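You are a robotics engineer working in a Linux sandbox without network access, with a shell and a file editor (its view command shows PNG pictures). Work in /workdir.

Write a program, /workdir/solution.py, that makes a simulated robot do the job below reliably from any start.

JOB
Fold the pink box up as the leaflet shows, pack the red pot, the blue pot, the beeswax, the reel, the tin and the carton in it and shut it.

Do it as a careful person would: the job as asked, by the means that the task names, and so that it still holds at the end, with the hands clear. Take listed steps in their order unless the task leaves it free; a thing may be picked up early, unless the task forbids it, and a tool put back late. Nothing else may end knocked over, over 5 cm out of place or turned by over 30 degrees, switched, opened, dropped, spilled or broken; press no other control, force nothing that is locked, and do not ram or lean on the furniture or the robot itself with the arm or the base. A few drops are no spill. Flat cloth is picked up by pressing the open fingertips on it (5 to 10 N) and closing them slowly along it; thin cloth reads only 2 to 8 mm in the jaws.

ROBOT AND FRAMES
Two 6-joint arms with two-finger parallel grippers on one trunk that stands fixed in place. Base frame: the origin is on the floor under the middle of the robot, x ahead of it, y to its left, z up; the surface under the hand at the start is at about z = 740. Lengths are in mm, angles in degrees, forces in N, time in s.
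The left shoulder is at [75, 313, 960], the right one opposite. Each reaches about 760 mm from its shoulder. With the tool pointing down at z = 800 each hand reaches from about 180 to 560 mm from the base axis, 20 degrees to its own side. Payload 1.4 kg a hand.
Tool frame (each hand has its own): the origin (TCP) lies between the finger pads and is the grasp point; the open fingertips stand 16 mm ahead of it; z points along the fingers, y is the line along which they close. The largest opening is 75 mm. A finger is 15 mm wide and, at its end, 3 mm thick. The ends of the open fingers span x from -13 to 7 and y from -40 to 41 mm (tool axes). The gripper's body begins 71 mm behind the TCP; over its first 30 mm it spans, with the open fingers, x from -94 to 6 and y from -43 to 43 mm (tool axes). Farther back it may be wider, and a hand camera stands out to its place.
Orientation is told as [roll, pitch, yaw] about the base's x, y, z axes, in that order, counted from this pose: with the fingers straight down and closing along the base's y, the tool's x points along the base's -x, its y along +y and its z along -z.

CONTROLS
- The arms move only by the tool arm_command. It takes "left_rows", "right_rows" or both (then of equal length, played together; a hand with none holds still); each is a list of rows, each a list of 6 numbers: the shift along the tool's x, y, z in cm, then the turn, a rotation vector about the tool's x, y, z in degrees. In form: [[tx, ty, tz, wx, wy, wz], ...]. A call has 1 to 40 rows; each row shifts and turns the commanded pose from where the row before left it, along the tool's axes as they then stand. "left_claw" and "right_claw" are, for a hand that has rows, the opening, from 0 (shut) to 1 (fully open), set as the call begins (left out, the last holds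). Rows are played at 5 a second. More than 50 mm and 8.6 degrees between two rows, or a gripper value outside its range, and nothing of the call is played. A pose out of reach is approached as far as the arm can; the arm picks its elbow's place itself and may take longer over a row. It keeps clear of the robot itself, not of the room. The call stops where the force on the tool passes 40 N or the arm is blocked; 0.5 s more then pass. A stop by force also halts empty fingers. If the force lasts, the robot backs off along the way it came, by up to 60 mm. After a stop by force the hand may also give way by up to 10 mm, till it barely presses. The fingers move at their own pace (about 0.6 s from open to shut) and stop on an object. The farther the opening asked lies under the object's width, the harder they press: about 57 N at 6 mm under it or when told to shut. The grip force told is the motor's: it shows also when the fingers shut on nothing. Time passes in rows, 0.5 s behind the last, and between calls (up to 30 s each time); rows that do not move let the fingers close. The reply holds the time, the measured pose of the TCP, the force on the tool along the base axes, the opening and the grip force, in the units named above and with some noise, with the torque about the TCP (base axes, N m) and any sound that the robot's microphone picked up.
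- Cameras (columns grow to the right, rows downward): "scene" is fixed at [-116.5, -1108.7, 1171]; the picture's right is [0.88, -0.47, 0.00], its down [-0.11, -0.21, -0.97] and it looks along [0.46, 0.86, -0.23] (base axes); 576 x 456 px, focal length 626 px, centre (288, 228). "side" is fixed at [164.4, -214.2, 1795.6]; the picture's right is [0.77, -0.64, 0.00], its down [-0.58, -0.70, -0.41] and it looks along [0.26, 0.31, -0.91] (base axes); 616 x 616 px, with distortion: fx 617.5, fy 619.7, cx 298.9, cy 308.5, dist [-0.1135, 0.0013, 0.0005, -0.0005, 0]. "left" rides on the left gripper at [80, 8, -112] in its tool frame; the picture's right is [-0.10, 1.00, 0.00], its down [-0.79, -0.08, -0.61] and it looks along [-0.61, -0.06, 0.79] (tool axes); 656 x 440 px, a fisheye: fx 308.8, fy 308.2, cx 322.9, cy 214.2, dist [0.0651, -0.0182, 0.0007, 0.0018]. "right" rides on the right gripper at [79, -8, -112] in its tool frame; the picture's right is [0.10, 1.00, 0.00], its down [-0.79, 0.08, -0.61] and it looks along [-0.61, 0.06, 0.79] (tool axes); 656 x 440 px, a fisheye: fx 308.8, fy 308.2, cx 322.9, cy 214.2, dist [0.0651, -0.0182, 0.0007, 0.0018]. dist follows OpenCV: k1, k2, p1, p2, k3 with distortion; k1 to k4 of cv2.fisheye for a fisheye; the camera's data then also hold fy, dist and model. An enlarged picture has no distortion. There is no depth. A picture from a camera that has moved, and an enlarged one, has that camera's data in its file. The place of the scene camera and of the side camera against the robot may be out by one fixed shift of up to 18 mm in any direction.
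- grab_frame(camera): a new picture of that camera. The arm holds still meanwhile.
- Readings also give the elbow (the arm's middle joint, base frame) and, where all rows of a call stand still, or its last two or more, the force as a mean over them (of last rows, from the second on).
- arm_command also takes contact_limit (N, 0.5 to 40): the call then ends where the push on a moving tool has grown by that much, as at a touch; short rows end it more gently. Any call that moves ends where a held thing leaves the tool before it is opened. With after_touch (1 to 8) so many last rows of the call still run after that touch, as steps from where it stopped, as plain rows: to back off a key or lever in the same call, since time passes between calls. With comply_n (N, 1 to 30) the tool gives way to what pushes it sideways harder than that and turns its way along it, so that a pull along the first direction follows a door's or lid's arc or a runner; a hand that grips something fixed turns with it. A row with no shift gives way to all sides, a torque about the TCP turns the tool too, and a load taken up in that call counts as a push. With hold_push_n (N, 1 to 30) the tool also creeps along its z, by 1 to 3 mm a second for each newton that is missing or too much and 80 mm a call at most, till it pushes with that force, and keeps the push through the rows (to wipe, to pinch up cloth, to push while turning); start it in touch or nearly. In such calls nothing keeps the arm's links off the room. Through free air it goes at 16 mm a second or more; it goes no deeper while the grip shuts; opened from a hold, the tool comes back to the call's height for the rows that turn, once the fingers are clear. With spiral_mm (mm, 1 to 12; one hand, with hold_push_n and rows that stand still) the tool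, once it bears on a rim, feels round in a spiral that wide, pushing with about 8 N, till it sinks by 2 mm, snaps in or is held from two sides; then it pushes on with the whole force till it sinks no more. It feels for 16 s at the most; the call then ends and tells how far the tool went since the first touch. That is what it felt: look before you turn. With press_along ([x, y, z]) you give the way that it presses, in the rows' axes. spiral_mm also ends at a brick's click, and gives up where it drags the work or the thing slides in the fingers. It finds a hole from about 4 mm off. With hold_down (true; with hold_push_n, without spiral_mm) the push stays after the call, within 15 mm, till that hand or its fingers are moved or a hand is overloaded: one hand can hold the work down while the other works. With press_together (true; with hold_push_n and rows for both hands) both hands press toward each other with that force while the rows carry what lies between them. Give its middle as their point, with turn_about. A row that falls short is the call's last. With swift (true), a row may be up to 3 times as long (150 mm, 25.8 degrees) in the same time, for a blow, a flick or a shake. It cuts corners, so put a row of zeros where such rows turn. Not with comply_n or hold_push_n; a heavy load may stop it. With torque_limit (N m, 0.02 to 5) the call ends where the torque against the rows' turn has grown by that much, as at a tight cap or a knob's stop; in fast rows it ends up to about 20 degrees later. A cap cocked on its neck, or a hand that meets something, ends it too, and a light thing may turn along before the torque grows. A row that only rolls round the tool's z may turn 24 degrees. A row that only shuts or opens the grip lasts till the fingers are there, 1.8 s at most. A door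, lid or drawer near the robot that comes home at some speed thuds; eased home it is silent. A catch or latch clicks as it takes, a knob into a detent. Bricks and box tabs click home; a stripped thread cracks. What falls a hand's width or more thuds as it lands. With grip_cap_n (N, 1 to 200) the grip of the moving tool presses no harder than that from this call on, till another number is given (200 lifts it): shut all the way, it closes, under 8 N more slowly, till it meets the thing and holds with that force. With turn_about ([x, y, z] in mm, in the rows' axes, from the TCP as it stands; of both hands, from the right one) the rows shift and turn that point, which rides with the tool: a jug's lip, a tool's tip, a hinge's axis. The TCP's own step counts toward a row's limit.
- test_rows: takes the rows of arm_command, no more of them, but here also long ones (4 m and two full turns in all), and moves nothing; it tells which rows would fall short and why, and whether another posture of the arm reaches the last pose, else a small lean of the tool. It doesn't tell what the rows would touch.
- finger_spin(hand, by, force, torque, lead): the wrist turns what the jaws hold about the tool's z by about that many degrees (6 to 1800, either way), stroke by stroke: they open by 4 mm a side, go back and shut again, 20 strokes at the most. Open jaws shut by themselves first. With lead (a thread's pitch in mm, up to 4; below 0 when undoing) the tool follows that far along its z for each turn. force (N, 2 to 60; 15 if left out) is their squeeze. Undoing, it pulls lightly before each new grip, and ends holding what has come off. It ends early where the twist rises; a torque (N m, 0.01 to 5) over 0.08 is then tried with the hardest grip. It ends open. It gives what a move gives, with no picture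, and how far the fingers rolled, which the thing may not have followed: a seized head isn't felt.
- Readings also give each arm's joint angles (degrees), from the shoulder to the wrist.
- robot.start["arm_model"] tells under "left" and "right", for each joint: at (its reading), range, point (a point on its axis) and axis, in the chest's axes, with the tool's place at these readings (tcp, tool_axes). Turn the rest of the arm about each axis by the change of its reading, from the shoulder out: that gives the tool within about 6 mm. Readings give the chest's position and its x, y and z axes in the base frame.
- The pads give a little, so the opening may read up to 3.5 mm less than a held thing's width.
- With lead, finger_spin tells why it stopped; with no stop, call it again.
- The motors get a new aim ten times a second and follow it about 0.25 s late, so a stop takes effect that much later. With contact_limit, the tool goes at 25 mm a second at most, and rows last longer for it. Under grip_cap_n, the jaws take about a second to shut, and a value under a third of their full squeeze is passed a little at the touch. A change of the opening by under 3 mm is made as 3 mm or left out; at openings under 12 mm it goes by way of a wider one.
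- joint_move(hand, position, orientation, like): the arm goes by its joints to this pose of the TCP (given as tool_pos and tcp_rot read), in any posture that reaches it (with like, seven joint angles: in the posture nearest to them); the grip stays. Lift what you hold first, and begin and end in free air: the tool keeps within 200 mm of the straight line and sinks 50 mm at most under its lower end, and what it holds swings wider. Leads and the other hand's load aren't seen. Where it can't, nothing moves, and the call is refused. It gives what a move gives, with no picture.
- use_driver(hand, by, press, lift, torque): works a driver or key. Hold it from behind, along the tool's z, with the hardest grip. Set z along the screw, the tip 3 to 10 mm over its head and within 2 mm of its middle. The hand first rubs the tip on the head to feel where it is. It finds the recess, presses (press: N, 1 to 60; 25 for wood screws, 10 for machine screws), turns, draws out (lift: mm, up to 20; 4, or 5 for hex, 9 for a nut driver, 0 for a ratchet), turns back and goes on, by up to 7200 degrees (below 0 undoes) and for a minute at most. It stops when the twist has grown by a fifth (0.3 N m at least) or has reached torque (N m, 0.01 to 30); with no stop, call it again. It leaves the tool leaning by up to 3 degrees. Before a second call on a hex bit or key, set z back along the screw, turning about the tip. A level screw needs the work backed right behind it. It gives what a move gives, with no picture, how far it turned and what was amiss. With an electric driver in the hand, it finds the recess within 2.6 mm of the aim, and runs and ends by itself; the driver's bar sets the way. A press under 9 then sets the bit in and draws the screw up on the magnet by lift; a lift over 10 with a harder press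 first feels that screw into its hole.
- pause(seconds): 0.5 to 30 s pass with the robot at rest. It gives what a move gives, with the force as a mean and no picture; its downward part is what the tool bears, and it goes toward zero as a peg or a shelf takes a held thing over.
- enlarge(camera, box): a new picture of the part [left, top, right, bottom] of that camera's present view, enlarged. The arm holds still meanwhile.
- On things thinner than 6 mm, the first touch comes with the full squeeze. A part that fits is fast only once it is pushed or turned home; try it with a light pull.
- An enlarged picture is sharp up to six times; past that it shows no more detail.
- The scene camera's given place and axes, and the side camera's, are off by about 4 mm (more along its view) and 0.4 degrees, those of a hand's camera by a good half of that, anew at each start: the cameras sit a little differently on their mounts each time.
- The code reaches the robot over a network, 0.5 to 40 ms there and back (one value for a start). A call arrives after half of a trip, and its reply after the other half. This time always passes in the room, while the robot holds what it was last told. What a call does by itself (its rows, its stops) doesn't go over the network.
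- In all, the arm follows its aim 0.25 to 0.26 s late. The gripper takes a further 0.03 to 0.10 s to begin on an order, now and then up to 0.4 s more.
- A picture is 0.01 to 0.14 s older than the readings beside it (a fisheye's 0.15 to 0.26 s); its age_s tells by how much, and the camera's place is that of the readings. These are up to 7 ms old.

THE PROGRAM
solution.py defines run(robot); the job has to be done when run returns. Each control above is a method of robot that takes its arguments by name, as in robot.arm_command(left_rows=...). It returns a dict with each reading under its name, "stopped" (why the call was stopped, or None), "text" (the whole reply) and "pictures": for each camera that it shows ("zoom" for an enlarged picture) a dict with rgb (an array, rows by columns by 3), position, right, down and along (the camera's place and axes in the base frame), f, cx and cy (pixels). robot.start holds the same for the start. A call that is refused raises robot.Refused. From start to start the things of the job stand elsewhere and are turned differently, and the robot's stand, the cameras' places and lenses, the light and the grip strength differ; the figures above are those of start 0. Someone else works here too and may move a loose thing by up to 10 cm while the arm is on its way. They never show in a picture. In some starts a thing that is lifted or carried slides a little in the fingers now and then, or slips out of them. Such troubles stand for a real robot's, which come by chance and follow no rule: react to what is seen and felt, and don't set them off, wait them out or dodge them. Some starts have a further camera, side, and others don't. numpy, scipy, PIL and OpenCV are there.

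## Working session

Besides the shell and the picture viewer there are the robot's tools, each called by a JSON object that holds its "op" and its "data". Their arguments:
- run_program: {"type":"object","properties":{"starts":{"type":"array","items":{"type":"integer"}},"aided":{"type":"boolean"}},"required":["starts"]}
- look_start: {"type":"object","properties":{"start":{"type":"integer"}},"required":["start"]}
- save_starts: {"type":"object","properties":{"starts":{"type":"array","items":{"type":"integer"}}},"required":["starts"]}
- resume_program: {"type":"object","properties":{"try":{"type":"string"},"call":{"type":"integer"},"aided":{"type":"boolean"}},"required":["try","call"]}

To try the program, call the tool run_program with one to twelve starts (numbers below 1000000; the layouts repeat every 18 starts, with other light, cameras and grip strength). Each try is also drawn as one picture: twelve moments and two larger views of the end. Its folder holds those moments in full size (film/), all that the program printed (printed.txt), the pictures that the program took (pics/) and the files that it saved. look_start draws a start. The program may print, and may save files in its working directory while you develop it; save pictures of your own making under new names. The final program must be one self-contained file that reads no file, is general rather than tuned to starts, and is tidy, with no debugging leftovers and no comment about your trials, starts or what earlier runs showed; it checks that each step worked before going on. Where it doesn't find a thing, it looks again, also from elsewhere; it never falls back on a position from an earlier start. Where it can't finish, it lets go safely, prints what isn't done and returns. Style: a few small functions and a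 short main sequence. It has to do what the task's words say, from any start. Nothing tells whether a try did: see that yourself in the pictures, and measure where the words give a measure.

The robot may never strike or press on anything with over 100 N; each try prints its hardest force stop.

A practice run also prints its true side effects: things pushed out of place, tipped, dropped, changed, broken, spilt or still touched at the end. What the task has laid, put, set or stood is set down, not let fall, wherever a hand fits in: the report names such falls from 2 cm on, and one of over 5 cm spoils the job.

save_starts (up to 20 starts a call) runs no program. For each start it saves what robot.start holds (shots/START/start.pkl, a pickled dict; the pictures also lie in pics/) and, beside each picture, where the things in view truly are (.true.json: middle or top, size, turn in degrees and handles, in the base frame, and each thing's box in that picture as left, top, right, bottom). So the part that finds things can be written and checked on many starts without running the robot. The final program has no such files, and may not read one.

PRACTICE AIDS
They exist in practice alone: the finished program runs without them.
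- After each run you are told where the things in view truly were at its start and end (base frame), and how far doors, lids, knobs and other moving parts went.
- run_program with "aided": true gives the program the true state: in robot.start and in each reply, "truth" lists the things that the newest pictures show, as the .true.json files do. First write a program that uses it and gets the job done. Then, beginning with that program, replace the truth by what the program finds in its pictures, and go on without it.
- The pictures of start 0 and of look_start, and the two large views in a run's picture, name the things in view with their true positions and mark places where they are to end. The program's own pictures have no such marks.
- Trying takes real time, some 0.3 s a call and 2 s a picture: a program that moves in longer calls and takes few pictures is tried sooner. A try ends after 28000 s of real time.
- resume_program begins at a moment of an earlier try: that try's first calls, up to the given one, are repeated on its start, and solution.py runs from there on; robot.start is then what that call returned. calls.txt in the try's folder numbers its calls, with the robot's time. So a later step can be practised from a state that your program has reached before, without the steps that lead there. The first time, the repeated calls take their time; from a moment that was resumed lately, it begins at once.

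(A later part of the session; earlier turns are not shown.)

```bash
cd /workdir; cat dev/g_lid.py dev/z_main.py dev/d_dev.py dev/d2_look.py
```

```text
def grip_front(bot):
    h = bot.front
    at = lambda z, f=0: finger(bot, np.array([0, -78.5, z]), V, UP, near(bot), 0, -f * UP)
    reach(bot, h, at(100), 28)
    move(bot, h, [at(60), at(27)], step=15)
    move(bot, h, at(27), 0, hold=3)
    move(bot, h, at(27, 6))
    bot.held = h, at(27, 6)[1]
    report(bot, 'gripped', bot.box, [h])


def free_front(bot):
    h = bot.front
    at = lambda z: finger(bot, np.array([0, -78.5, z]), V, UP, near(bot))
    bot.held = None
    move(bot, h, at(27), 28, hold=2)
    move(bot, h, [at(62), finger(bot, np.array([0, -140, 70]), V, turned(UP, -V, 20), near(bot))], step=20)


def steer(bot, goals, more, tries=3):
    """Go to waypoints against loads that are only roughly known; `more` gathers the push that makes up for the lag."""
    for i in range(tries):
        bot.go(step=8, **{h: (T, push + more[h]) for h, (T, push) in goals.items()})
        late = [bot.arms[h] for h, (T, _) in goals.items() if gap(bot.arms[h].now, T)[0] > 1.8]
        for arm in late:
            push = more[arm.name] + 0.7 * np.linalg.solve(arm.give(arm.aim), arm.aim - arm.q)
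            more[arm.name] = push * min(1, 30 / gap(arm.command(arm.aim, 0, push), arm.chain(arm.aim)[0])[0])
        if not late:
            break
    report(bot, f'  steer {i}', bot.box, list(goals))


def on_lid(back, lid, s, off=0.0):
    return apply(panel_poses({'back': back, 'lid': lid})['lid'], [0, 129.5 + s, -off])


def on_flap(back, lid, flap, r):
    return apply(panel_poses({'back': back, 'lid': lid, 'flap': flap})['flap'], [0, 283 + r, 0])


def behind_lid(bot, tip, slope, f=0.0):
    """A waypoint for the shut fingers that push the lid up from below, the lid standing at slope."""
    side = turned(V, near(bot), np.clip(95 - slope, 0, 35))
    return finger(bot, tip, side, turned(UP, side, np.clip(150 - slope, 0, 62)), near(bot), 0, f * turned(UP, -V, slope))


def lid_path(bot, slope=0):
    """Waypoints that push the lid up from the slope it has."""
    steps = ((24, 14, 140), (36, 21, 130), (48, 27, 125), (60, 32, 115), (70, 36, 100), (82, 34, 75))
    return [behind_lid(bot, on_lid(b, l, s), b + l, b / 40) for b, l, s in steps if b + l > slope]


def push_lid(bot):
    """While one hand holds the front wall, the other pushes the lid up from behind, and the back wall with it."""
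    h, back, lid = bot.back, bot.angles['back'], bot.angles['lid']
    grip_front(bot)
    if back + lid < 25:
        reach(bot, h, behind_lid(bot, np.array([0, 335, 90]), 0), 0)
        move(bot, h, [behind_lid(bot, np.array([0, v, z]), 0) for v, z in ((330, 12), (297, 7))], step=15)
        way = [behind_lid(bot, on_flap(b, l, bot.angles['flap'], 14), b + l, 0.5) for b, l in ((8, 4), (16, 9))]
    else:
        reach(bot, h, behind_lid(bot, np.array([0, 310, 110]), 40), 0)
        way = [behind_lid(bot, on_lid(back, lid, 125, 20), back + lid)]
    move(bot, h, way + lid_path(bot, back + lid), step=12, hold=1)
    report(bot, 'upright', bot.box)


def raise_back(bot):
    for _ in range(3):
        push_lid(bot)
        move(bot, bot.back, [T for T, _ in lid_path(bot)[-2:0:-1]] + [behind_lid(bot, np.array([0, 310, 110]), 40)], step=15)
        park(bot, bot.back)
        free_front(bot)
        look(bot, bot.front, -20, ['back lid'])
        if bot.angles['back'] > 25:
            bot.hands = [bot.front]
            return
    raise Failed('the back wall does not stand')


def astride(bot, slope, back, press=2.5, stop=0.0, off=0.0):
    """A waypoint with one finger on the lid and the other behind the back wall."""
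    heel = apply(panel_poses({'back': back})['back'], [0, 81.5 + 39, 0])
    toe = min((on_lid(back, slope - back, s) for s in range(55, 90)), key=lambda p: abs(np.linalg.norm(p - heel) - 76))
    line = unit(toe - heel)
    up = np.cross(line, U)
    return finger(bot, heel + off * up, line, up, near(bot), -37.5, press * turned(UP, -V, slope) - stop * V)


def ahead(bot, v, z, force=(0, 0, 0)):
    """A waypoint for the shut fingers that lean in from the front."""
    return finger(bot, np.array([0, v, z]), V, turned(UP, -V, 42), near(bot), 0, force)


def lag(bot, h, way):
    """How far the hand stands behind this waypoint, along the box."""
    return (apply(bot.arms[h].now, TIP * UP) - apply(way[0], TIP * UP)) @ bot.box[:3, 1]


def clamp(bot, steps):
    """Clamp the box between the finger at its back and the other hand; gives the shift of the former against the model."""
    front = lambda f: ahead(bot, -85.2, 30, f * V)
    move(bot, bot.front, [ahead(bot, -140, 35), front(0.7)], 0, step=15)
    for slope, back, f, off in steps:
        way = astride(bot, slope, back, 2.4, f, off)
        bot.go(step=8, hold=1, **{bot.back: way, bot.front: front(f + 0.7)}, **claw(bot.back, 75))
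        report(bot, 'clamp', bot.box)
    bot.box = bot.box @ pose(lag(bot, bot.front, front(0)) * V)
    return pose(lag(bot, bot.back, astride(bot, slope, back)) * bot.box[:3, 1])


def tuck_flap(bot, shift, deeper):
    """Bend the flap in with a fingertip and lead it down behind the front wall, while the other hand lowers the lid and takes the push."""
    h, guide, rest, box, more = bot.back, bot.front, bot.angles['flap'], bot.box, dict.fromkeys(HANDS, NO_PUSH)

    def backing(slope, stop):
        T, push = astride(bot, slope, 90, 2.8, stop)
        return shift @ box @ inv(bot.box) @ T, push

    def on(slope, flap, f=0.0, lift=0.0):
        tip = on_flap(90, slope - 90, flap, 29) + 2 * turned(V, UP, slope + flap - 90)
        return ahead(bot, tip[1], tip[2] + lift, f * turned(V, -UP, 270 - slope - flap))

    steer(bot, {h: backing(156, 0), guide: ahead(bot, -91, 30)}, more)
    move(bot, guide, [ahead(bot, -140, 35), ahead(bot, -150, 125), on(156, rest, 0, 30), on(156, rest, 0, 8)], step=15)
    for slope, flap in ((156, rest), (157, 64), (158, 77), (159, 89), (160, 99), (162, 106), (164, 107), (167, 105), (170, 102)):
        f = np.clip((flap - rest) / 12, 0.3, 4)
        steer(bot, {h: backing(slope, 0.8 * f), guide: on(slope, flap + deeper * (flap > 90), f)}, more)
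        bot.box = box @ pose(lag(bot, h, backing(slope, 0)) * V)
    steer(bot, {h: backing(173, 0), guide: ahead(bot, -82, 60)}, more)
    move(bot, guide, [ahead(bot, -130, 85), ahead(bot, -150, 115)], step=15)
    report(bot, 'left', bot.box)


def shut_lid(bot):
    h = bot.back
    push_lid(bot)
    free_front(bot)
    steps = ((135, 70, 0, 10), (135, 70, 0, 0), (142, 82, 1.5, 0), (148, 90, 3, 0), (156, 90, 3, 0))
    for deeper in (0, 4, 8, 4, 12):
        tuck_flap(bot, clamp(bot, steps), deeper)
        bot.angles.update(back=88, lid=84, flap=88)
        look(bot, bot.front, -135, ['lid flap'], near(bot), 110)
        _, v, z = on_flap(*(bot.angles[n] for n in ('back', 'lid', 'flap')), 39.6)
        if v > -87 and z < 45:
            break
        move(bot, h, astride(bot, 156, 86), step=8)
        bot.angles['flap'], steps = np.clip(bot.angles['flap'], 35, 55), steps[-1:]
    else:
        raise Failed('the flap does not go in')
    for press, stop in ((7, 1), (11, 2)):
        move(bot, h, astride(bot, 181, 89, press, stop), hold=1)
        report(bot, f'push {press}', bot.box, [h])
    move(bot, h, [pose(bot.box[:3, :3] @ d) @ bot.arms[h].now for d in (3 * V + 4 * UP, 40 * V + 50 * UP, 150 * V + 90 * UP)], step=15)
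    report(bot, 'off', bot.box, [h])
    park(bot, h)
    bot.angles.update(back=88, lid=93, flap=87)
    look(bot, bot.front, 0, ['back lid'], near(bot), 230)
    if bot.angles['back'] + bot.angles['lid'] < 172:
        raise Failed('the lid does not stay shut')


def find_box(bot, shots=()):
    """Calibrate both arms on the flat blank and note where it lies."""
    for stances in (SIGHTS, SURVEYS[:2] + SIGHTS, SIGHTS):
        shots = list(shots)
        for stance in stances:
            shift = 0 if bot.box is None else np.clip(0.6 * apply(bot.box, [0, 70, 0])[1] - 15, -130, 130)
            stand(bot, stance, shift, left_claw=0, right_claw=0)
            shots += sight(bot)
        if min(sum(shot[0] == h for shot in shots) for h in HANDS) > 2:
            worst = calibrate(bot, bot.shots[:1] + [shots])
            print('calibrated', len(shots), round(worst, 1), bot.box[:2, 3], round(bearing(bot.box[:, 0]), 1), truth(bot.last)[0])
            if worst < 5:
                if truth(bot.last)[0]: bot.delta = bot.box @ inv(true_box(bot.last))
                return bot.shots.append(shots)
        shots = []
    raise Failed('the box is not to be seen')


def find_all(bot):
    find_box(bot, sight(bot, bot.robot.start['pictures']))
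    survey(bot, bot.goods)
    way = np.sign(bot.box[0, 0])
    bot.back, bot.front = HANDS[::int(way)]
    bot.home = flat_pose(385, -40 * way, 90 - 90 * way)


def lay_out(bot):
    """Make room, and slide the blank to where both hands can work on it."""
    for _ in range(5):
        clear_table(bot)
        far, askew = gap(bot.box, bot.home)
        if far < 14 and askew < 4:
            return
        drag(bot, bot.home)
        find_box(bot)
    raise Failed('the box does not slide into reach')


STEPS = [('found', find_all), ('cleared', clear_table), ('laid', lay_out), ('sides', fold_sides), ('fears', lambda bot: fold_ears(bot, bot.front, 'fear')), ('bears', lambda bot: fold_ears(bot, bot.back, 'bear')),
         ('tray', fold_front), ('edges', fold_lid_edges), ('gathered', gather), ('open', raise_back),
         ('packed', lambda bot: [pack(bot, g) for g in bot.goods]), ('done', shut_lid)]


def run(robot):
    names = [n for n, _ in STEPS]
    if FROM:
        bot = resume(robot, *FROM)
    else:
        bot = Bot(Counted(robot))
        bot.goods, bot.shots, bot.spots, bot.angles = goods(), [], None, dict.fromkeys([*NAMES, 'roll'], 0.0)
    try:
        for name, step in STEPS[names.index({'raised': 'bears', 'wings': 'tray'}.get(FROM[1], FROM[1])) + 1 if FROM else 0:names.index(UPTO) + 1]:
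            step(bot)
            checkpoint(bot, name)
    except (Failed, robot.Refused) as e:
        print('FAILED', e)


import pickle, sys
np.set_printoptions(suppress=True, precision=2, linewidth=170)
LOG = open('log.txt', 'w', buffering=1)
SHORT = {'left side': 'side-', 'right side': 'side+', 'left front ear': 'fear-', 'right front ear': 'fear+', 'left back ear': 'bear-', 'right back ear': 'bear+',
         'left lid wing': 'wing-', 'right lid wing': 'wing+', 'front wall': 'front', 'wall top': 'top', 'inner wall': 'inner', 'back wall': 'back', 'lid': 'lid', 'lid flap': 'flap'}


def print(*a):
    LOG.write(' '.join(str(x) for x in a) + '\n')


def truth(r):
    t = {x['name']: x for x in r.get('truth', [])}
    b = t.get('pink box')
    return (b and (*b['centre'], b['yaw'], b['tilt'])), {SHORT[k[9:]]: v['now'] for k, v in t.items() if k[9:] in SHORT}


def true_box(r):
    b = truth(r)[0]
    return flat_pose(b[0], b[1], b[3])


def tip_pose(p, yaw, lean=(0, 0), at=(0, 0, TIP)):
    """lean: where the fingers point, as degrees toward +x and +y."""
    R = rotv([lean[1], -lean[0], 0]) @ rpy(0, 0, yaw)
    return pose(np.asarray(p, float) - R @ at, R)


def rnd(x):
    return '(' + ','.join(f'{v:.0f}' for v in x) + ')'


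def report(bot, tag, B, hands=HANDS):
    s = f'{tag}'
    for h in hands:
        a = bot.arms[h]
        n, g = apply(inv(B) @ a.now, [0, 0, TIP]), apply(inv(B) @ a.goal, [0, 0, TIP])
        s += f' {h[0]} {rnd(n)} d{rnd(n - g)} e{rnd(B[:3, :3].T @ vec(a.now[:3, :3] @ a.goal[:3, :3].T) * 10)} F{rnd(-B[:3, :3].T @ a.force)} o{a.opening:.0f}'
    b, ang = truth(bot.reply)
    old, bot.told = getattr(bot, 'told', {}), {**getattr(bot, 'told', {}), **ang}
    print(s, '|', b and [round(b[i]) for i in (0, 1, 2, 3)], ' '.join(f'{k}={v:.1f}' for k, v in sorted(ang.items()) if abs(v - old.get(k, 0)) > 1.5 or k in getattr(bot, 'watch', ())), *heard(bot))


def heard(bot):
    return [l for l in bot.reply["text"].splitlines() if "hear" in l or "click" in l]


def full(bot):
    a = truth(snap(bot, bot.box, 'scene', 45, (-65, -60, 35)))[1]
    a.update(truth(snap(bot, bot.box, 'side', 45, (65, -60, 35)))[1])
    print('      ', ' '.join(f'{k}={v:.1f}' for k, v in sorted(a.items()) if abs(v) > .5))


def snap(bot, B, cam='side', w=170, at=(0, 0, 20)):
    p = bot.robot.start['pictures'].get(cam) or bot.cams[cam]
    c = apply(inv(cam_pose(p)) @ B, at)
    q, r = project(p, c), w / c[2] * p['f']
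    H, W = p['rgb'].shape[:2]
    return bot.robot.enlarge(camera=cam, box=[int(max(0, q[0] - r)), int(max(0, q[1] - r)), int(min(W, q[0] + r)), int(min(H, q[1] + r))])


def keep(bot, tag, h, pic, **more):
    arm = bot.arms[h]
    keep.n = getattr(keep, 'n', 0) + 1
    pickle.dump(dict(tag=tag, h=h, pic=pic, q=arm.q, C=arm.now @ arm.mount, opening=arm.opening, box=bot.box, angles=dict(getattr(bot, 'angles', {})),
                     truth=bot.last.get('truth') if hasattr(bot, 'last') else None, **more), open(f'k{keep.n:03d}_{tag}.pkl', 'wb'))


class Counted:
    def __init__(self, robot, n=0, start=None):
        self.seen = {}
        self.r, self.n, self.start, self.Refused = robot, n, start or robot.start, robot.Refused

    def __getattr__(self, k):
        def call(**kw):
            self.n += 1
            r = getattr(self.r, k)(**kw)
            self.seen.update(truth(r)[1])
            return r
        return call


def checkpoint(bot, name):
    state = {k: v for k, v in bot.__dict__.items() if k not in ('robot', 'arms', 'fit', 'goods', 'last')}
    pickle.dump((bot.robot.n, bot.robot.start, {h: a.__dict__ for h, a in bot.arms.items()}, state, [g.__dict__ for g in bot.goods]), open(f'ck_{name}.pkl', 'wb'))
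    print('CHECKPOINT', name, bot.robot.n, f"t={bot.reply['time_s']:.0f}")


def resume(robot, run, name):
    import glob
    n, start, arms, state, things = pickle.load(open(glob.glob(f'/workdir/runs/{run}*/ck_{name}.pkl')[0], 'rb'))
    bot = Bot(Counted(robot, n, start))
    bot.__dict__.update(state)
    bot.goods = goods()
    for g, t in zip(bot.goods, things):
        g.spot, g.yaw = t['spot'], t['yaw']
    for h in HANDS:
        bot.arms[h].__dict__.update(arms[h])
    return bot


def true_spot(bot, good):
    for t in bot.last.get('truth', []):
        if t['name'] == good.name and hasattr(bot, 'delta'):
            return apply(bot.delta, t['centre']).round(1), t['yaw'], t.get('tilt')


def told(bot, names, wrong):
    b, a = truth(bot.last)[0], dict(bot.robot.seen)
    if 'top' in a and 'inner' in a:
        a['roll'] = a['top'] + a['inner']
    print('   look', keep.n, f"t={bot.reply['time_s']:.0f} wrong={wrong:.3f}", rnd([*bot.box[:2, 3], bearing(bot.box[:, 0])]), b and rnd(b), ' '.join(f'{n}={bot.angles[n]:.1f}/{a.get(n, np.nan):.0f}' for n in names))
```

```bash
cd /workdir; cat dev/h_pack.py dev/c4_goods.py dev/c3_cal.py dev/c2_find.py
```

```text
LEANS = (25, 32, 39, 46)
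CARRY = 62.0
PLATE = np.array([(190.0, y, z) for y in range(-420, 421, 20) for z in (845, 865, 885)])
OUTLINE = np.array([(*(a + t * (np.array(b) - a)), CARD / 2, i) for i, (_, _, _, outline, _) in enumerate(PANELS.values())
                    for a, b in zip(np.array(outline), outline[1:] + outline[:1]) for t in np.linspace(0, 1, 2 + int(np.linalg.norm(b - a) / 8))])


def outline(bot, box=None):
    return apply(bot.box if box is None else box, place(stack(bot.angles), OUTLINE[:, :3], OUTLINE[:, 3].astype(int)))


def distance(P, Q):
    return np.linalg.norm(np.atleast_2d(P)[:, None, :2] - Q[:, :2], axis=2).min(1)


def in_box(bot, spots):
    return apply(inv(bot.box), np.c_[np.atleast_2d(spots), np.zeros(len(np.atleast_2d(spots)))])[:, :2].T


def boxed(bot, good):
    return np.abs(in_box(bot, good.spot)).max() < 72


def obstacles(bot, good):
    points = np.vstack([PLATE, outline(bot)] + [g.hull() for g in bot.goods if g is not good])
    return points[points[:, 2] > TABLE + 8]


def clearance(points, T, opening):
    """How far the points stay from the hand's fingers, body and camera."""
    x, y, z = apply(inv(T), points).T
    d = np.minimum(TIP - z, 100)
    hand = np.max([-d, x - 6.5, 0.76 * (-x - 5.5 - 0.85 * d), np.abs(y) - opening / 2 - np.maximum(3 + 0.13 * d, 0.4 * d - 4), -z - 200], 0)
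    return min(hand.min(), np.sqrt((x - 86)**2 + (y / 1.3)**2 + (z + 120)**2).min() - 21)


class Clasp:
    """A way to hold a thing: by which hand, where its camera points and how far the hand leans that way."""

    def __init__(self, good, h, toward, lean):
        self.h, self.toward, self.lean = h, toward, lean
        self.width = 2 * good.half[int(abs(cos(toward - good.yaw)) > 0.7)]

    def at(self, spot, lift=0.0, back=0.0, toward=None):
        side = heading(self.toward if toward is None else toward)
        up = turned(UP, side, self.lean)
        tip = np.array([*spot, TABLE + lift + 10]) + up * (back - (7.5 - 5.5 * sin(self.lean)) / cos(self.lean))
        return tool_at(tip, np.cross(UP, side), up, side)

    def fits(self, bot, points, spot, toward, room):
        poses = [self.at(spot, lift, back, toward) for lift, back in ((0, 0), (CARRY, 0), (0, 45), (CARRY, 35))]
        return (np.linalg.norm(spot - bot.arms[self.h].points[0][:2]) < 535 + 200 * sin(self.lean)
                and all(clearance(points, T, self.width + room) > 3 for T in poses) and all(reaches(bot, self.h, T, 3.5) for T in poses))


def homeward(bot, h, spot):
    return bearing(bot.arms[h].points[0][:2] - spot)


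def clasps(bot, good, hands, leans=LEANS):
    points = obstacles(bot, good)
    for lean in leans:
        for h in sorted(hands, key=lambda h: h != bot.front):
            home = homeward(bot, h, good.spot)
            for toward in sorted(home + np.arange(-75, 76, 15) if good.round else good.yaw + np.arange(0, 360, 90), key=lambda t: -cos(t - home)):
                clasp = Clasp(good, h, toward, lean)
                if clasp.fits(bot, points, good.spot, toward, 20):
                    yield clasp


def berth(bot, good):
    """The free place in the box that is nearest to the thing's own."""
    places = good.place + np.mgrid[-70:71:2, -100:101:2].reshape(2, -1).T
    spots = apply(bot.box, np.c_[places, np.zeros(len(places))])[:, :2]
    cost = np.linalg.norm(places - good.place, axis=1) + 20 * np.maximum(np.abs(places - [0, 2]) + good.half - [62, 66], 0).sum(1)
    for g in bot.goods:
        if g is not good and boxed(bot, g):
            cost += 10 * np.maximum(good.half[1] + 2 - g.beyond(spots - g.spot, g.yaw), 0)
    return spots[cost.argmin()]


def into_box(bot, good):
    """The clasp, spot and heading that take the thing straight to its place in the box, or None."""
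    if in_box(bot, good.spot)[1, 0] < 35 or boxed(bot, good):
        for clasp in clasps(bot, good, [bot.front], LEANS[:1]):
            if clasp.width == 2 * good.half[0]:
                return clasp, berth(bot, good), bearing(-bot.box[:, 1])


def onto_table(bot, good, barred):
    """The clasp, free spot and heading that bring the thing nearest to the front of the box."""
    points, (u, v) = obstacles(bot, good), in_box(bot, bot.spots)
    free = (bot.room > 36) & ~barred & (distance(bot.spots, np.array([g.spot for g in bot.goods if g is not good])) > 72)
    free &= (distance(bot.spots, points) > 44) & ((np.abs(u) > 80) | (np.abs(v - 120) > 210))
    order = [i for i in np.argsort(np.linalg.norm(bot.spots - apply(bot.home, [0, -135, 0])[:2], axis=1)) if free[i]]
    for clasp in clasps(bot, good, bot.hands):
        for spot in bot.spots[order]:
            home = homeward(bot, clasp.h, spot)
            ways = home + np.array([0, 30, -30, 60, -60])
            if not good.round:
                ways = sorted(ways, key=lambda t: abs(cos(homeward(bot, bot.front, spot) - good.yaw - t + clasp.toward)))
            for toward in ways:
                if clasp.fits(bot, points, spot, toward, 12):
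                    return clasp, spot, toward


def survey(bot, wanted):
    """Look over the table, from one place after another, till the wanted things are found."""
    for stance in SURVEYS:
        stand(bot, stance, left_claw=1, right_claw=1)
        views = [(bot.picture(h), arm.eye()) for h, arm in bot.arms.items()]
        keep(bot, 'survey', 'left', views[0][0]), keep(bot, 'survey', 'right', views[1][0])
        wanted = [g for g in sorted(wanted, key=lambda g: g.name == 'tin') if not spot_good(bot, g, views, (520, 0), 420, 2.5)]
        if bot.spots is None:
            maps = [bare_table(bot, *view) for view in views]
            bot.spots, bot.room = maps[0][0], np.maximum(maps[0][1], maps[1][1])
        if not wanted:
            return
    raise Failed(f'the {wanted[0].name} is not to be seen')


def sight_good(bot, good, clasp):
    """Look at the thing from over it; True if it lies where it was thought to."""
    h, arm, spot, yaw = clasp.h, bot.arms[clasp.h], good.spot, good.yaw
    park(bot, other(h))
    for lift, back in ((90, 35), (55, 35), (40, 110)):
        T = clasp.at(spot, lift, back)
        if reaches(bot, h, T, 3.5):
            reach(bot, h, T, 75, hold=1)
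            views = [(bot.picture(h), arm.eye())]
            keep(bot, 'item', h, views[0][0], name=good.name)
            if spot_good(bot, good, views, spot, 130, 1.5, CARD * boxed(bot, good)):
                return np.linalg.norm(good.spot - spot) < 12 and (good.round or abs(sin(good.yaw - yaw)) < 0.2)
    survey(bot, [good])
    return False


def carry(bot, good, clasp, goal, toward, floor):
    """Take the thing up and set it down at goal, or back where it lay if that place is blocked; True if it stayed in the fingers."""
    h, arm, origin = clasp.h, bot.arms[clasp.h], (good.spot, clasp.toward, CARD * boxed(bot, good))
    holding = lambda: abs(arm.opening + 1 - clasp.width) < 6
    at = lambda z, back=0: clasp.at(spot, level + z, back, way)
    spot, way, level = origin
    move(bot, h, at(10, 45), clasp.width + 20, step=25)
    if move(bot, h, [at(0, 25), at(0)], step=12, hold=1) and gap(arm.now, at(0))[0] < 8:
        move(bot, h, at(0), 0, hold=5, grip_cap_n=25)
    report(bot, f'took {good.name} {h} {clasp.toward:.0f} {clasp.lean}', bot.box, [h])
    via = [clasp.at(apply(bot.box, [0, -10, 0])[:2], CARRY, 0, toward)] * bool(floor)
    for place in ((goal, toward, floor), origin):
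        up = at(CARRY - level)
        spot, way, level = place
        for leg, step in (([up], 20), (via + [at(CARRY - level)], 25), ([at(10), at(0)], 12)):
            if holding():
                move(bot, h, leg, step=step, hold=1)
                good.spot = apply(arm.now @ inv(clasp.at((0, 0), level)), TABLE * UP)[:2]
        if not holding() or gap(arm.now, at(0))[0] < 15:
            break
    done = holding()
    report(bot, f'down {done}', bot.box, [h])
    move(bot, h, arm.goal, max(arm.opening, clasp.width) + 9, hold=2, grip_cap_n=200)
    move(bot, h, [at(CARRY, back) for back in (0, 35)] if done else pose([0, 0, max(0, TABLE + 90 - arm.goal[2, 3])]) @ arm.goal, step=20)
    good.yaw += way - clasp.toward
    return done


def draw_in(bot, good):
    """Slide a thing that can't be taken where it lies toward the nearer arm, under a fingertip."""
    h = min(bot.hands, key=lambda h: np.linalg.norm(good.spot - bot.arms[h].points[0][:2]))
    clasp, home = Clasp(good, h, homeward(bot, h, good.spot), LEANS[-1]), heading(homeward(bot, h, good.spot))
    lean = np.interp(np.linalg.norm(good.spot - bot.arms[h].points[0][:2]), (560, 700), (20, 57))
    up, side = turned(UP, home, lean), np.cross(home, UP) * bot.arms[h].side
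    at = lambda s, z, f=0: (tool_at(np.array([*good.spot, TABLE + good.height + 1 + z]) + s * home, np.cross(up, side), up, side), f * (0.3 * home * (s > 5) - UP))
    if sight_good(bot, good, clasp):
        move(bot, h, at(30, 45), 0, step=20)
        move(bot, h, [at(3, 12), at(3, 0), at(3, 0, 7), at(10, 0, 7), at(60, 0, 7), at(60, 0), at(70, 45)], step=10)
        report(bot, 'drawn', bot.box, [h])
        good.spot = good.spot + 50 * home[:2]
        sight_good(bot, good, clasp)


def shift(bot, good, plan, floor=0.0):
    """Carry out a plan, unless a close look shows that the thing lies elsewhere."""
    if plan is None:
        return draw_in(bot, good)
    clasp, goal, toward = plan
    yaw = good.yaw
    if sight_good(bot, good, clasp):
        clasp.toward += 0 if good.round else (good.yaw - yaw + 90) % 180 - 90
        if clasp.fits(bot, obstacles(bot, good), good.spot, clasp.toward, 14) and not carry(bot, good, clasp, goal, toward, floor):
            sight_good(bot, good, clasp)


def in_the_way(bot, spots, reach):
    """Whether things at these spots would meet the blank as it is slid home, or the hands as they fold it there."""
    u, v = apply(inv(bot.home), np.c_[spots, np.zeros(len(spots))]).T[:2]
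    hit = np.any([(np.abs(u) < w + reach) & (v > a - reach) & (v < b + reach) for w, a, b in ((150, -150, 150), (135, 0, 290), (100, -300, 385))], 0)
    gaps = [distance(spots, outline(bot, blend(bot.box, bot.home, t))) for t in np.linspace(0, 1, 13)]
    return hit | (np.min(gaps, 0) < np.minimum(reach + 15, gaps[0] - 3))


def clear_table(bot):
    barred = in_the_way(bot, bot.spots, 30) | (distance(bot.spots, outline(bot)) < 45)
    for _ in range(16):
        stray = [g for g in bot.goods if in_the_way(bot, g.spot[None], g.half[0])[0]]
        if not stray:
            return
        plans = ((g, onto_table(bot, g, barred)) for g in stray)
        shift(bot, *next((p for p in plans if p[1]), (stray[0], None)))
    raise Failed('the table is not clear for folding')


def gather(bot):
    """Lay the things where the hand at the box's front gets at them once the lid stands."""
    u, v = in_box(bot, bot.spots)
    bot.room[(u * near(bot)[0] < 70) & (np.abs(u) < 125) & (np.abs(v + 15) < 165)] = 99
    for _ in range(20):
        far = [g for g in bot.goods if not into_box(bot, g)]
        if not far:
            return
        plans = ((g, onto_table(bot, g, v > 30)) for g in far)
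        shift(bot, *next((p for p in plans if p[1]), (far[0], None)))
    raise Failed('the things are not within reach of the box')


def pack(bot, good):
    """Put the thing in the box, and look whether it stands there in its place."""
    for attempt in range(8):
        plan = into_box(bot, good)
        if plan:
            shift(bot, good, plan, CARD)
        elif not boxed(bot, good):
            shift(bot, good, onto_table(bot, good, in_box(bot, bot.spots)[1] > 20))
        view = look(bot, bot.front, -20, ['back lid'])
        if boxed(bot, good) and not spot_good(bot, good, [view], good.spot, 60, 1.5, CARD):
            sight_good(bot, good, Clasp(good, bot.front, bearing(-bot.box[:, 1]), LEANS[0]))
        neat = np.linalg.norm(good.spot - berth(bot, good)) < 8 and (good.round or abs(sin(good.yaw - bearing(bot.box[:, 0]))) < 0.25)
        if boxed(bot, good) and (neat or attempt > 2 or not into_box(bot, good)):
            return
    raise Failed(f'the {good.name} is not in the box')


class Good:
    """A thing to pack: half its length and width, its height, its colour, its place in the box and where it lies."""

    def __init__(self, name, half, height, colour, place):
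        self.name, self.half, self.height, self.colour, self.place = name, np.array(half, float), height, colour, place
        self.round, self.spot, self.yaw = half[0] == half[1], None, 0.0

    def beyond(self, d, yaw):
        """How far the offsets d from its middle lie outside its footprint."""
        if self.round:
            return np.linalg.norm(d, axis=-1) - self.half[0]
        return (np.abs(d @ rotv([0, 0, yaw])[:2, :2]) - self.half).max(-1)

    def hull(self, margin=0.0):
        rim = np.array([heading(a)[:2] for a in range(0, 360, 20)])
        rim *= self.half + margin if self.round else 1 / np.abs(rim / (self.half + margin)).max(1)[:, None]
        return np.array([(*p, TABLE + z) for p in self.spot + rim @ rotv([0, 0, self.yaw])[:2, :2].T for z in (9 - margin, self.height + margin)])


def goods():
    return [Good('red pot', (19, 19), 22, (0.84, -0.41, -0.43), (29, 47)),
            Good('blue pot', (19, 19), 22, (-0.36, -0.11, 0.47), (-30, 47)),
            Good('beeswax', (18.7, 18.7), 18, (0.38, 0.1, -0.48), (-30, 1)),
            Good('reel', (23, 23), 20, (0.03, -0.25, 0.22), (27, 1)),
            Good('tin', (17.5, 17.5), 19, None, (33, -43)),
            Good('carton', (25, 17), 21, (-0.11, 0.32, -0.21), (-26, -43))]


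def chroma(rgb):
    mean = rgb.mean(-1, keepdims=True)
    return (rgb - mean) / (mean + 12)


def tint(rgb, colour):
    c, k = chroma(rgb), np.array(colour, np.float32)
    along = c @ k / (k @ k)
    across = np.linalg.norm(c - along[..., None] * k, axis=-1) / np.linalg.norm(k)
    return np.clip(2.2 * (along - across) - 0.6, 0, 1)


def mean_over(image, weights):
    return cv2.filter2D(image, -1, (weights / np.abs(weights).sum()).astype(np.float32), borderType=cv2.BORDER_CONSTANT)


def rim_score(rgb, d, cell):
    """How well the picture's edges run along the tin's rim and its label's."""
    r = np.linalg.norm(d, axis=2)
    slope = np.gradient(cv2.GaussianBlur(np.log(rgb.mean(2) + 10), (0, 0), 1.2 / cell), cell)
    slope, out = slope[0] + 1j * slope[1], (d[..., 0] + 1j * d[..., 1]) / (r + 1e-9)
    line, rims = slope**2 / (np.abs(slope)**2 + 0.006**2), (np.abs(r - 12.7) < 1.3) | (np.abs(r - 17.5) < 1.3)
    other = np.max([tint(rgb, g.colour) for g in goods() if g.colour] + [rgb.max(2) < 50], 0).astype(np.float32)
    return 0.7 * (mean_over(line.real, rims * (out**2).real) + mean_over(line.imag, rims * (out**2).imag)) - 4 * mean_over(other, r < 18)


def likeness(good, pic, C, centre, half, cell, floor):
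    """Places round centre, how much the picture looks like the thing standing at each, and its turn there."""
    n = int(39 / cell)
    (X, top), (_, foot) = (overhead(pic, C, centre, half + n * cell, cell, floor + z) for z in (good.height, 2))
    d = cell * (np.indices((2 * n + 1, 2 * n + 1)).transpose(1, 2, 0) - n)
    r, yaws = np.linalg.norm(d, axis=2), np.arange(0, 180, 180 if good.round else 6)
    if good.name == 'tin':
        scores = [rim_score(top, d, cell)]
    elif good.name == 'reel':
        scores = [mean_over(tint(top, good.colour), r < 12) - 1.6 * mean_over(tint(top, good.colour), np.abs(r - 18) < 4)]
    else:
        face = tint(top, good.colour)
        solid, label = np.minimum(face, tint(foot, good.colour)), 0.4 * good.round * mean_over(face, r < 11)
        label += 0.25 * (not good.round)
        scores = [mean_over(face, np.abs(out + 2.7) < 2.3) - mean_over(solid, np.abs(out - 3.5) < 2.5) - label for out in (good.beyond(d, a) for a in yaws)]
    steep = np.linalg.norm(X - C[:3, 3], axis=2) < 2.2 * (C[2, 3] - floor - good.height)
    return [a[n:-n, n:-n] for a in (X[..., :2], np.max(scores, 0) * steep, yaws[np.argmax(scores, 0)])]


def spot_good(bot, good, views, centre, half, cell, floor=0.0):
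    """Note where the views show the thing; False if they don't."""
    finds = []
    for pic, C in views:
        X, score, yaw = likeness(good, pic, C, centre, half, cell, TABLE + floor)
        for g in bot.goods:
            if g is not good and g.spot is not None and good.name == 'tin':
                score[np.linalg.norm(X - g.spot, axis=2) < 22] = 0
        i = np.unravel_index(score.argmax(), score.shape)
        finds.append((score[i], X[i], float(yaw[i])))
    score, spot, yaw = max(finds, key=lambda f: f[0])
    print(f'   {good.name} {score:.2f}', spot, yaw, 'was', good.spot, true_spot(bot, good))
    if score > 0.5:
        good.spot, good.yaw = spot, yaw
    return score > 0.5


def bare_table(bot, pic, C, cell=4):
    """Places on the table and the room round each that the picture shows to be free of all but the things to pack."""
    X, rgb = overhead(pic, C, (450, 0), 460, cell)
    slope = np.hypot(*np.gradient(cv2.GaussianBlur(np.log(rgb.mean(2) + 10), (0, 0), 0.8), cell))
    bare = (slope < 0.008) & (rgb.mean(2) > 70) & (np.linalg.norm(chroma(rgb), axis=2) < 0.3)
    for g in bot.goods:
        if g.spot is not None:
            bare |= np.linalg.norm(X[..., :2] - g.spot - 0.04 * (g.spot - C[:2, 3]), axis=2) < g.half[0] + 20
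    return X[::3, ::3, :2].reshape(-1, 2), cell * cv2.distanceTransform(bare.astype(np.uint8), cv2.DIST_L2, 5)[::3, ::3].ravel()


# For the left hand (the right one mirrors it): fingertips, yaw, and lean toward +x and +y.
SURVEYS = [((420, 170, 980), 0, (22, 0)), ((340, 200, 990), 0, (0, 0)), ((440, 290, 960), 10, (30, 0)), ((400, 110, 975), -20, (20, 0))]
SIGHTS = [((300, 130, 880), -30, (0, 0)), ((290, 110, 810), -100, (0, -20)), ((420, 130, 800), 0, (20, 0)),
          ((430, 110, 860), -70, (15, -15)), ((350, 170, 810), -50, (25, 15))]
# How far joints, camera mount and the arm's seat may be from what is told.
DOUBT = [0.6, 0.8, 0.8, 2.5, 1.5, 2.5, 2, 2, 2, 0.25, 0.25, 0.25, 10, 3, 3, 0.5, 0.8, 0.1]


def stand(bot, stance, shift=0.0, **options):
    (x, y, z), yaw, (ahead, aside) = stance
    ends = {}
    for h, arm in bot.arms.items():
        R = rotv([arm.side * aside, -ahead, 0]) @ rpy(0, 0, arm.side * yaw)
        ends[h] = pose([x, arm.side * y + shift, z] - TIP * R[:, 2], R)
    bot.swing(**ends, hold=1, **options)
    for h in HANDS:
        bot.anchor(h)


def sight(bot, pictures=None):
    """What both hand cameras tell of their poses against the flat blank."""
    shots = []
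    for h, arm in bot.arms.items():
        view, C = View(pictures[h] if pictures else bot.picture(h)), arm.eye()
        guesses = blank_guesses(view.pic, C) + [bot.box] * (bot.box is not None)
        K, weight, good = max((fit_flat(view, inv(B) @ C) for B in guesses), key=lambda fit: fit[2])
        keep(bot, 'cal', h, view.pic, K=K, weight=weight, good=good)
        if good > 80:
            shots.append((h, arm.q, K, weight))
            B = C @ inv(K)
            bot.box = flat_pose(B[0, 3], B[1, 3], bearing(B[:, 0]))
    return shots


def calibrate(bot, sets):
    """Fit both arms and the blank's pose in each set of shots; gives the worst shot's misfit."""
    def misfit(x):
        for arm, y in zip(bot.arms.values(), x[:36].reshape(2, 18)):
            arm.offset, arm.mount = y[:6], arm.told_mount @ nudge(y[6:12])
            arm.seat = pose(y[12:15]) @ about(arm.points[0], y[15:])
        out = [x[:36] / np.tile(DOUBT, 2)]
        for shots, y in zip(sets, x[36:].reshape(-1, 3)):
            bot.box = flat_pose(*y)
            for h, q, K, weight in shots:
                D = inv(bot.box @ K) @ bot.arms[h].eye(q)
                out.append(weight @ np.r_[D[:3, 3], vec(D[:3, :3])])
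        return np.concatenate(out)

    rough = [bot.arms[h].eye(q) @ inv(K) for h, q, K, _ in (shots[-1] for shots in sets)]
    fit = least_squares(misfit, np.r_[np.zeros(36), np.ravel([[*B[:2, 3], bearing(B[:, 0])] for B in rough])], x_scale='jac', max_nfev=8)
    bot.fit = fit
    return np.linalg.norm(misfit(fit.x)[36:].reshape(-1, 6), axis=1).max()


def overhead(pic, C, centre, half, cell, z=TABLE):
    """A square of the level z as the camera at C shows it, seen from above, and where the picture covers it."""
    s = np.arange(-half, half + cell / 2, cell)
    X = np.dstack([*np.meshgrid(centre[0] + s, centre[1] + s, indexing='ij'), np.full((len(s), len(s)), z)])
    c = apply(inv(C), X)
    q = (project(pic, c) - 0.5).astype(np.float32)
    rgb = cv2.remap(pic['rgb'], q[..., 0], q[..., 1], cv2.INTER_LINEAR).astype(np.float32)
    return X, rgb * (c[..., 2:] > 0)


def pink(rgb):
    r, g, b = np.moveaxis(rgb, -1, 0)
    return (r + b - 2 * g > 0.25 * (rgb.mean(-1) + 8)) & (r > b + 10)


def blank_guesses(pic, C, cell=6):
    """The likeliest poses of the flat blank, one for each way round."""
    X, rgb = overhead(pic, C, (380, 0), 660, cell)
    evidence = np.where(pink(rgb), 1, -1.0 * (rgb.max(2) > 75)).astype(np.float32)
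    n, found = 340 // cell, []
    for yaw in range(0, 360, 6):
        shape = np.zeros((2 * n + 1, 2 * n + 1), np.float32)
        for panel in PANELS.values():
            cv2.fillPoly(shape, [np.round((np.array(panel[3]) @ rotv([0, 0, yaw])[:2, :2].T)[:, ::-1] / cell + n).astype(np.int32)], 1)
        score = cv2.filter2D(evidence, -1, shape, borderType=cv2.BORDER_CONSTANT)
        found.append((score.max(), yaw, X.reshape(-1, 3)[score.argmax()]))
    best = max(found, key=lambda f: f[0])
    other = max((f for f in found if cos(f[1] - best[1]) < 0), key=lambda f: f[0])
    return [flat_pose(*f[2][:2], f[1]) for f in (best, other)]
```

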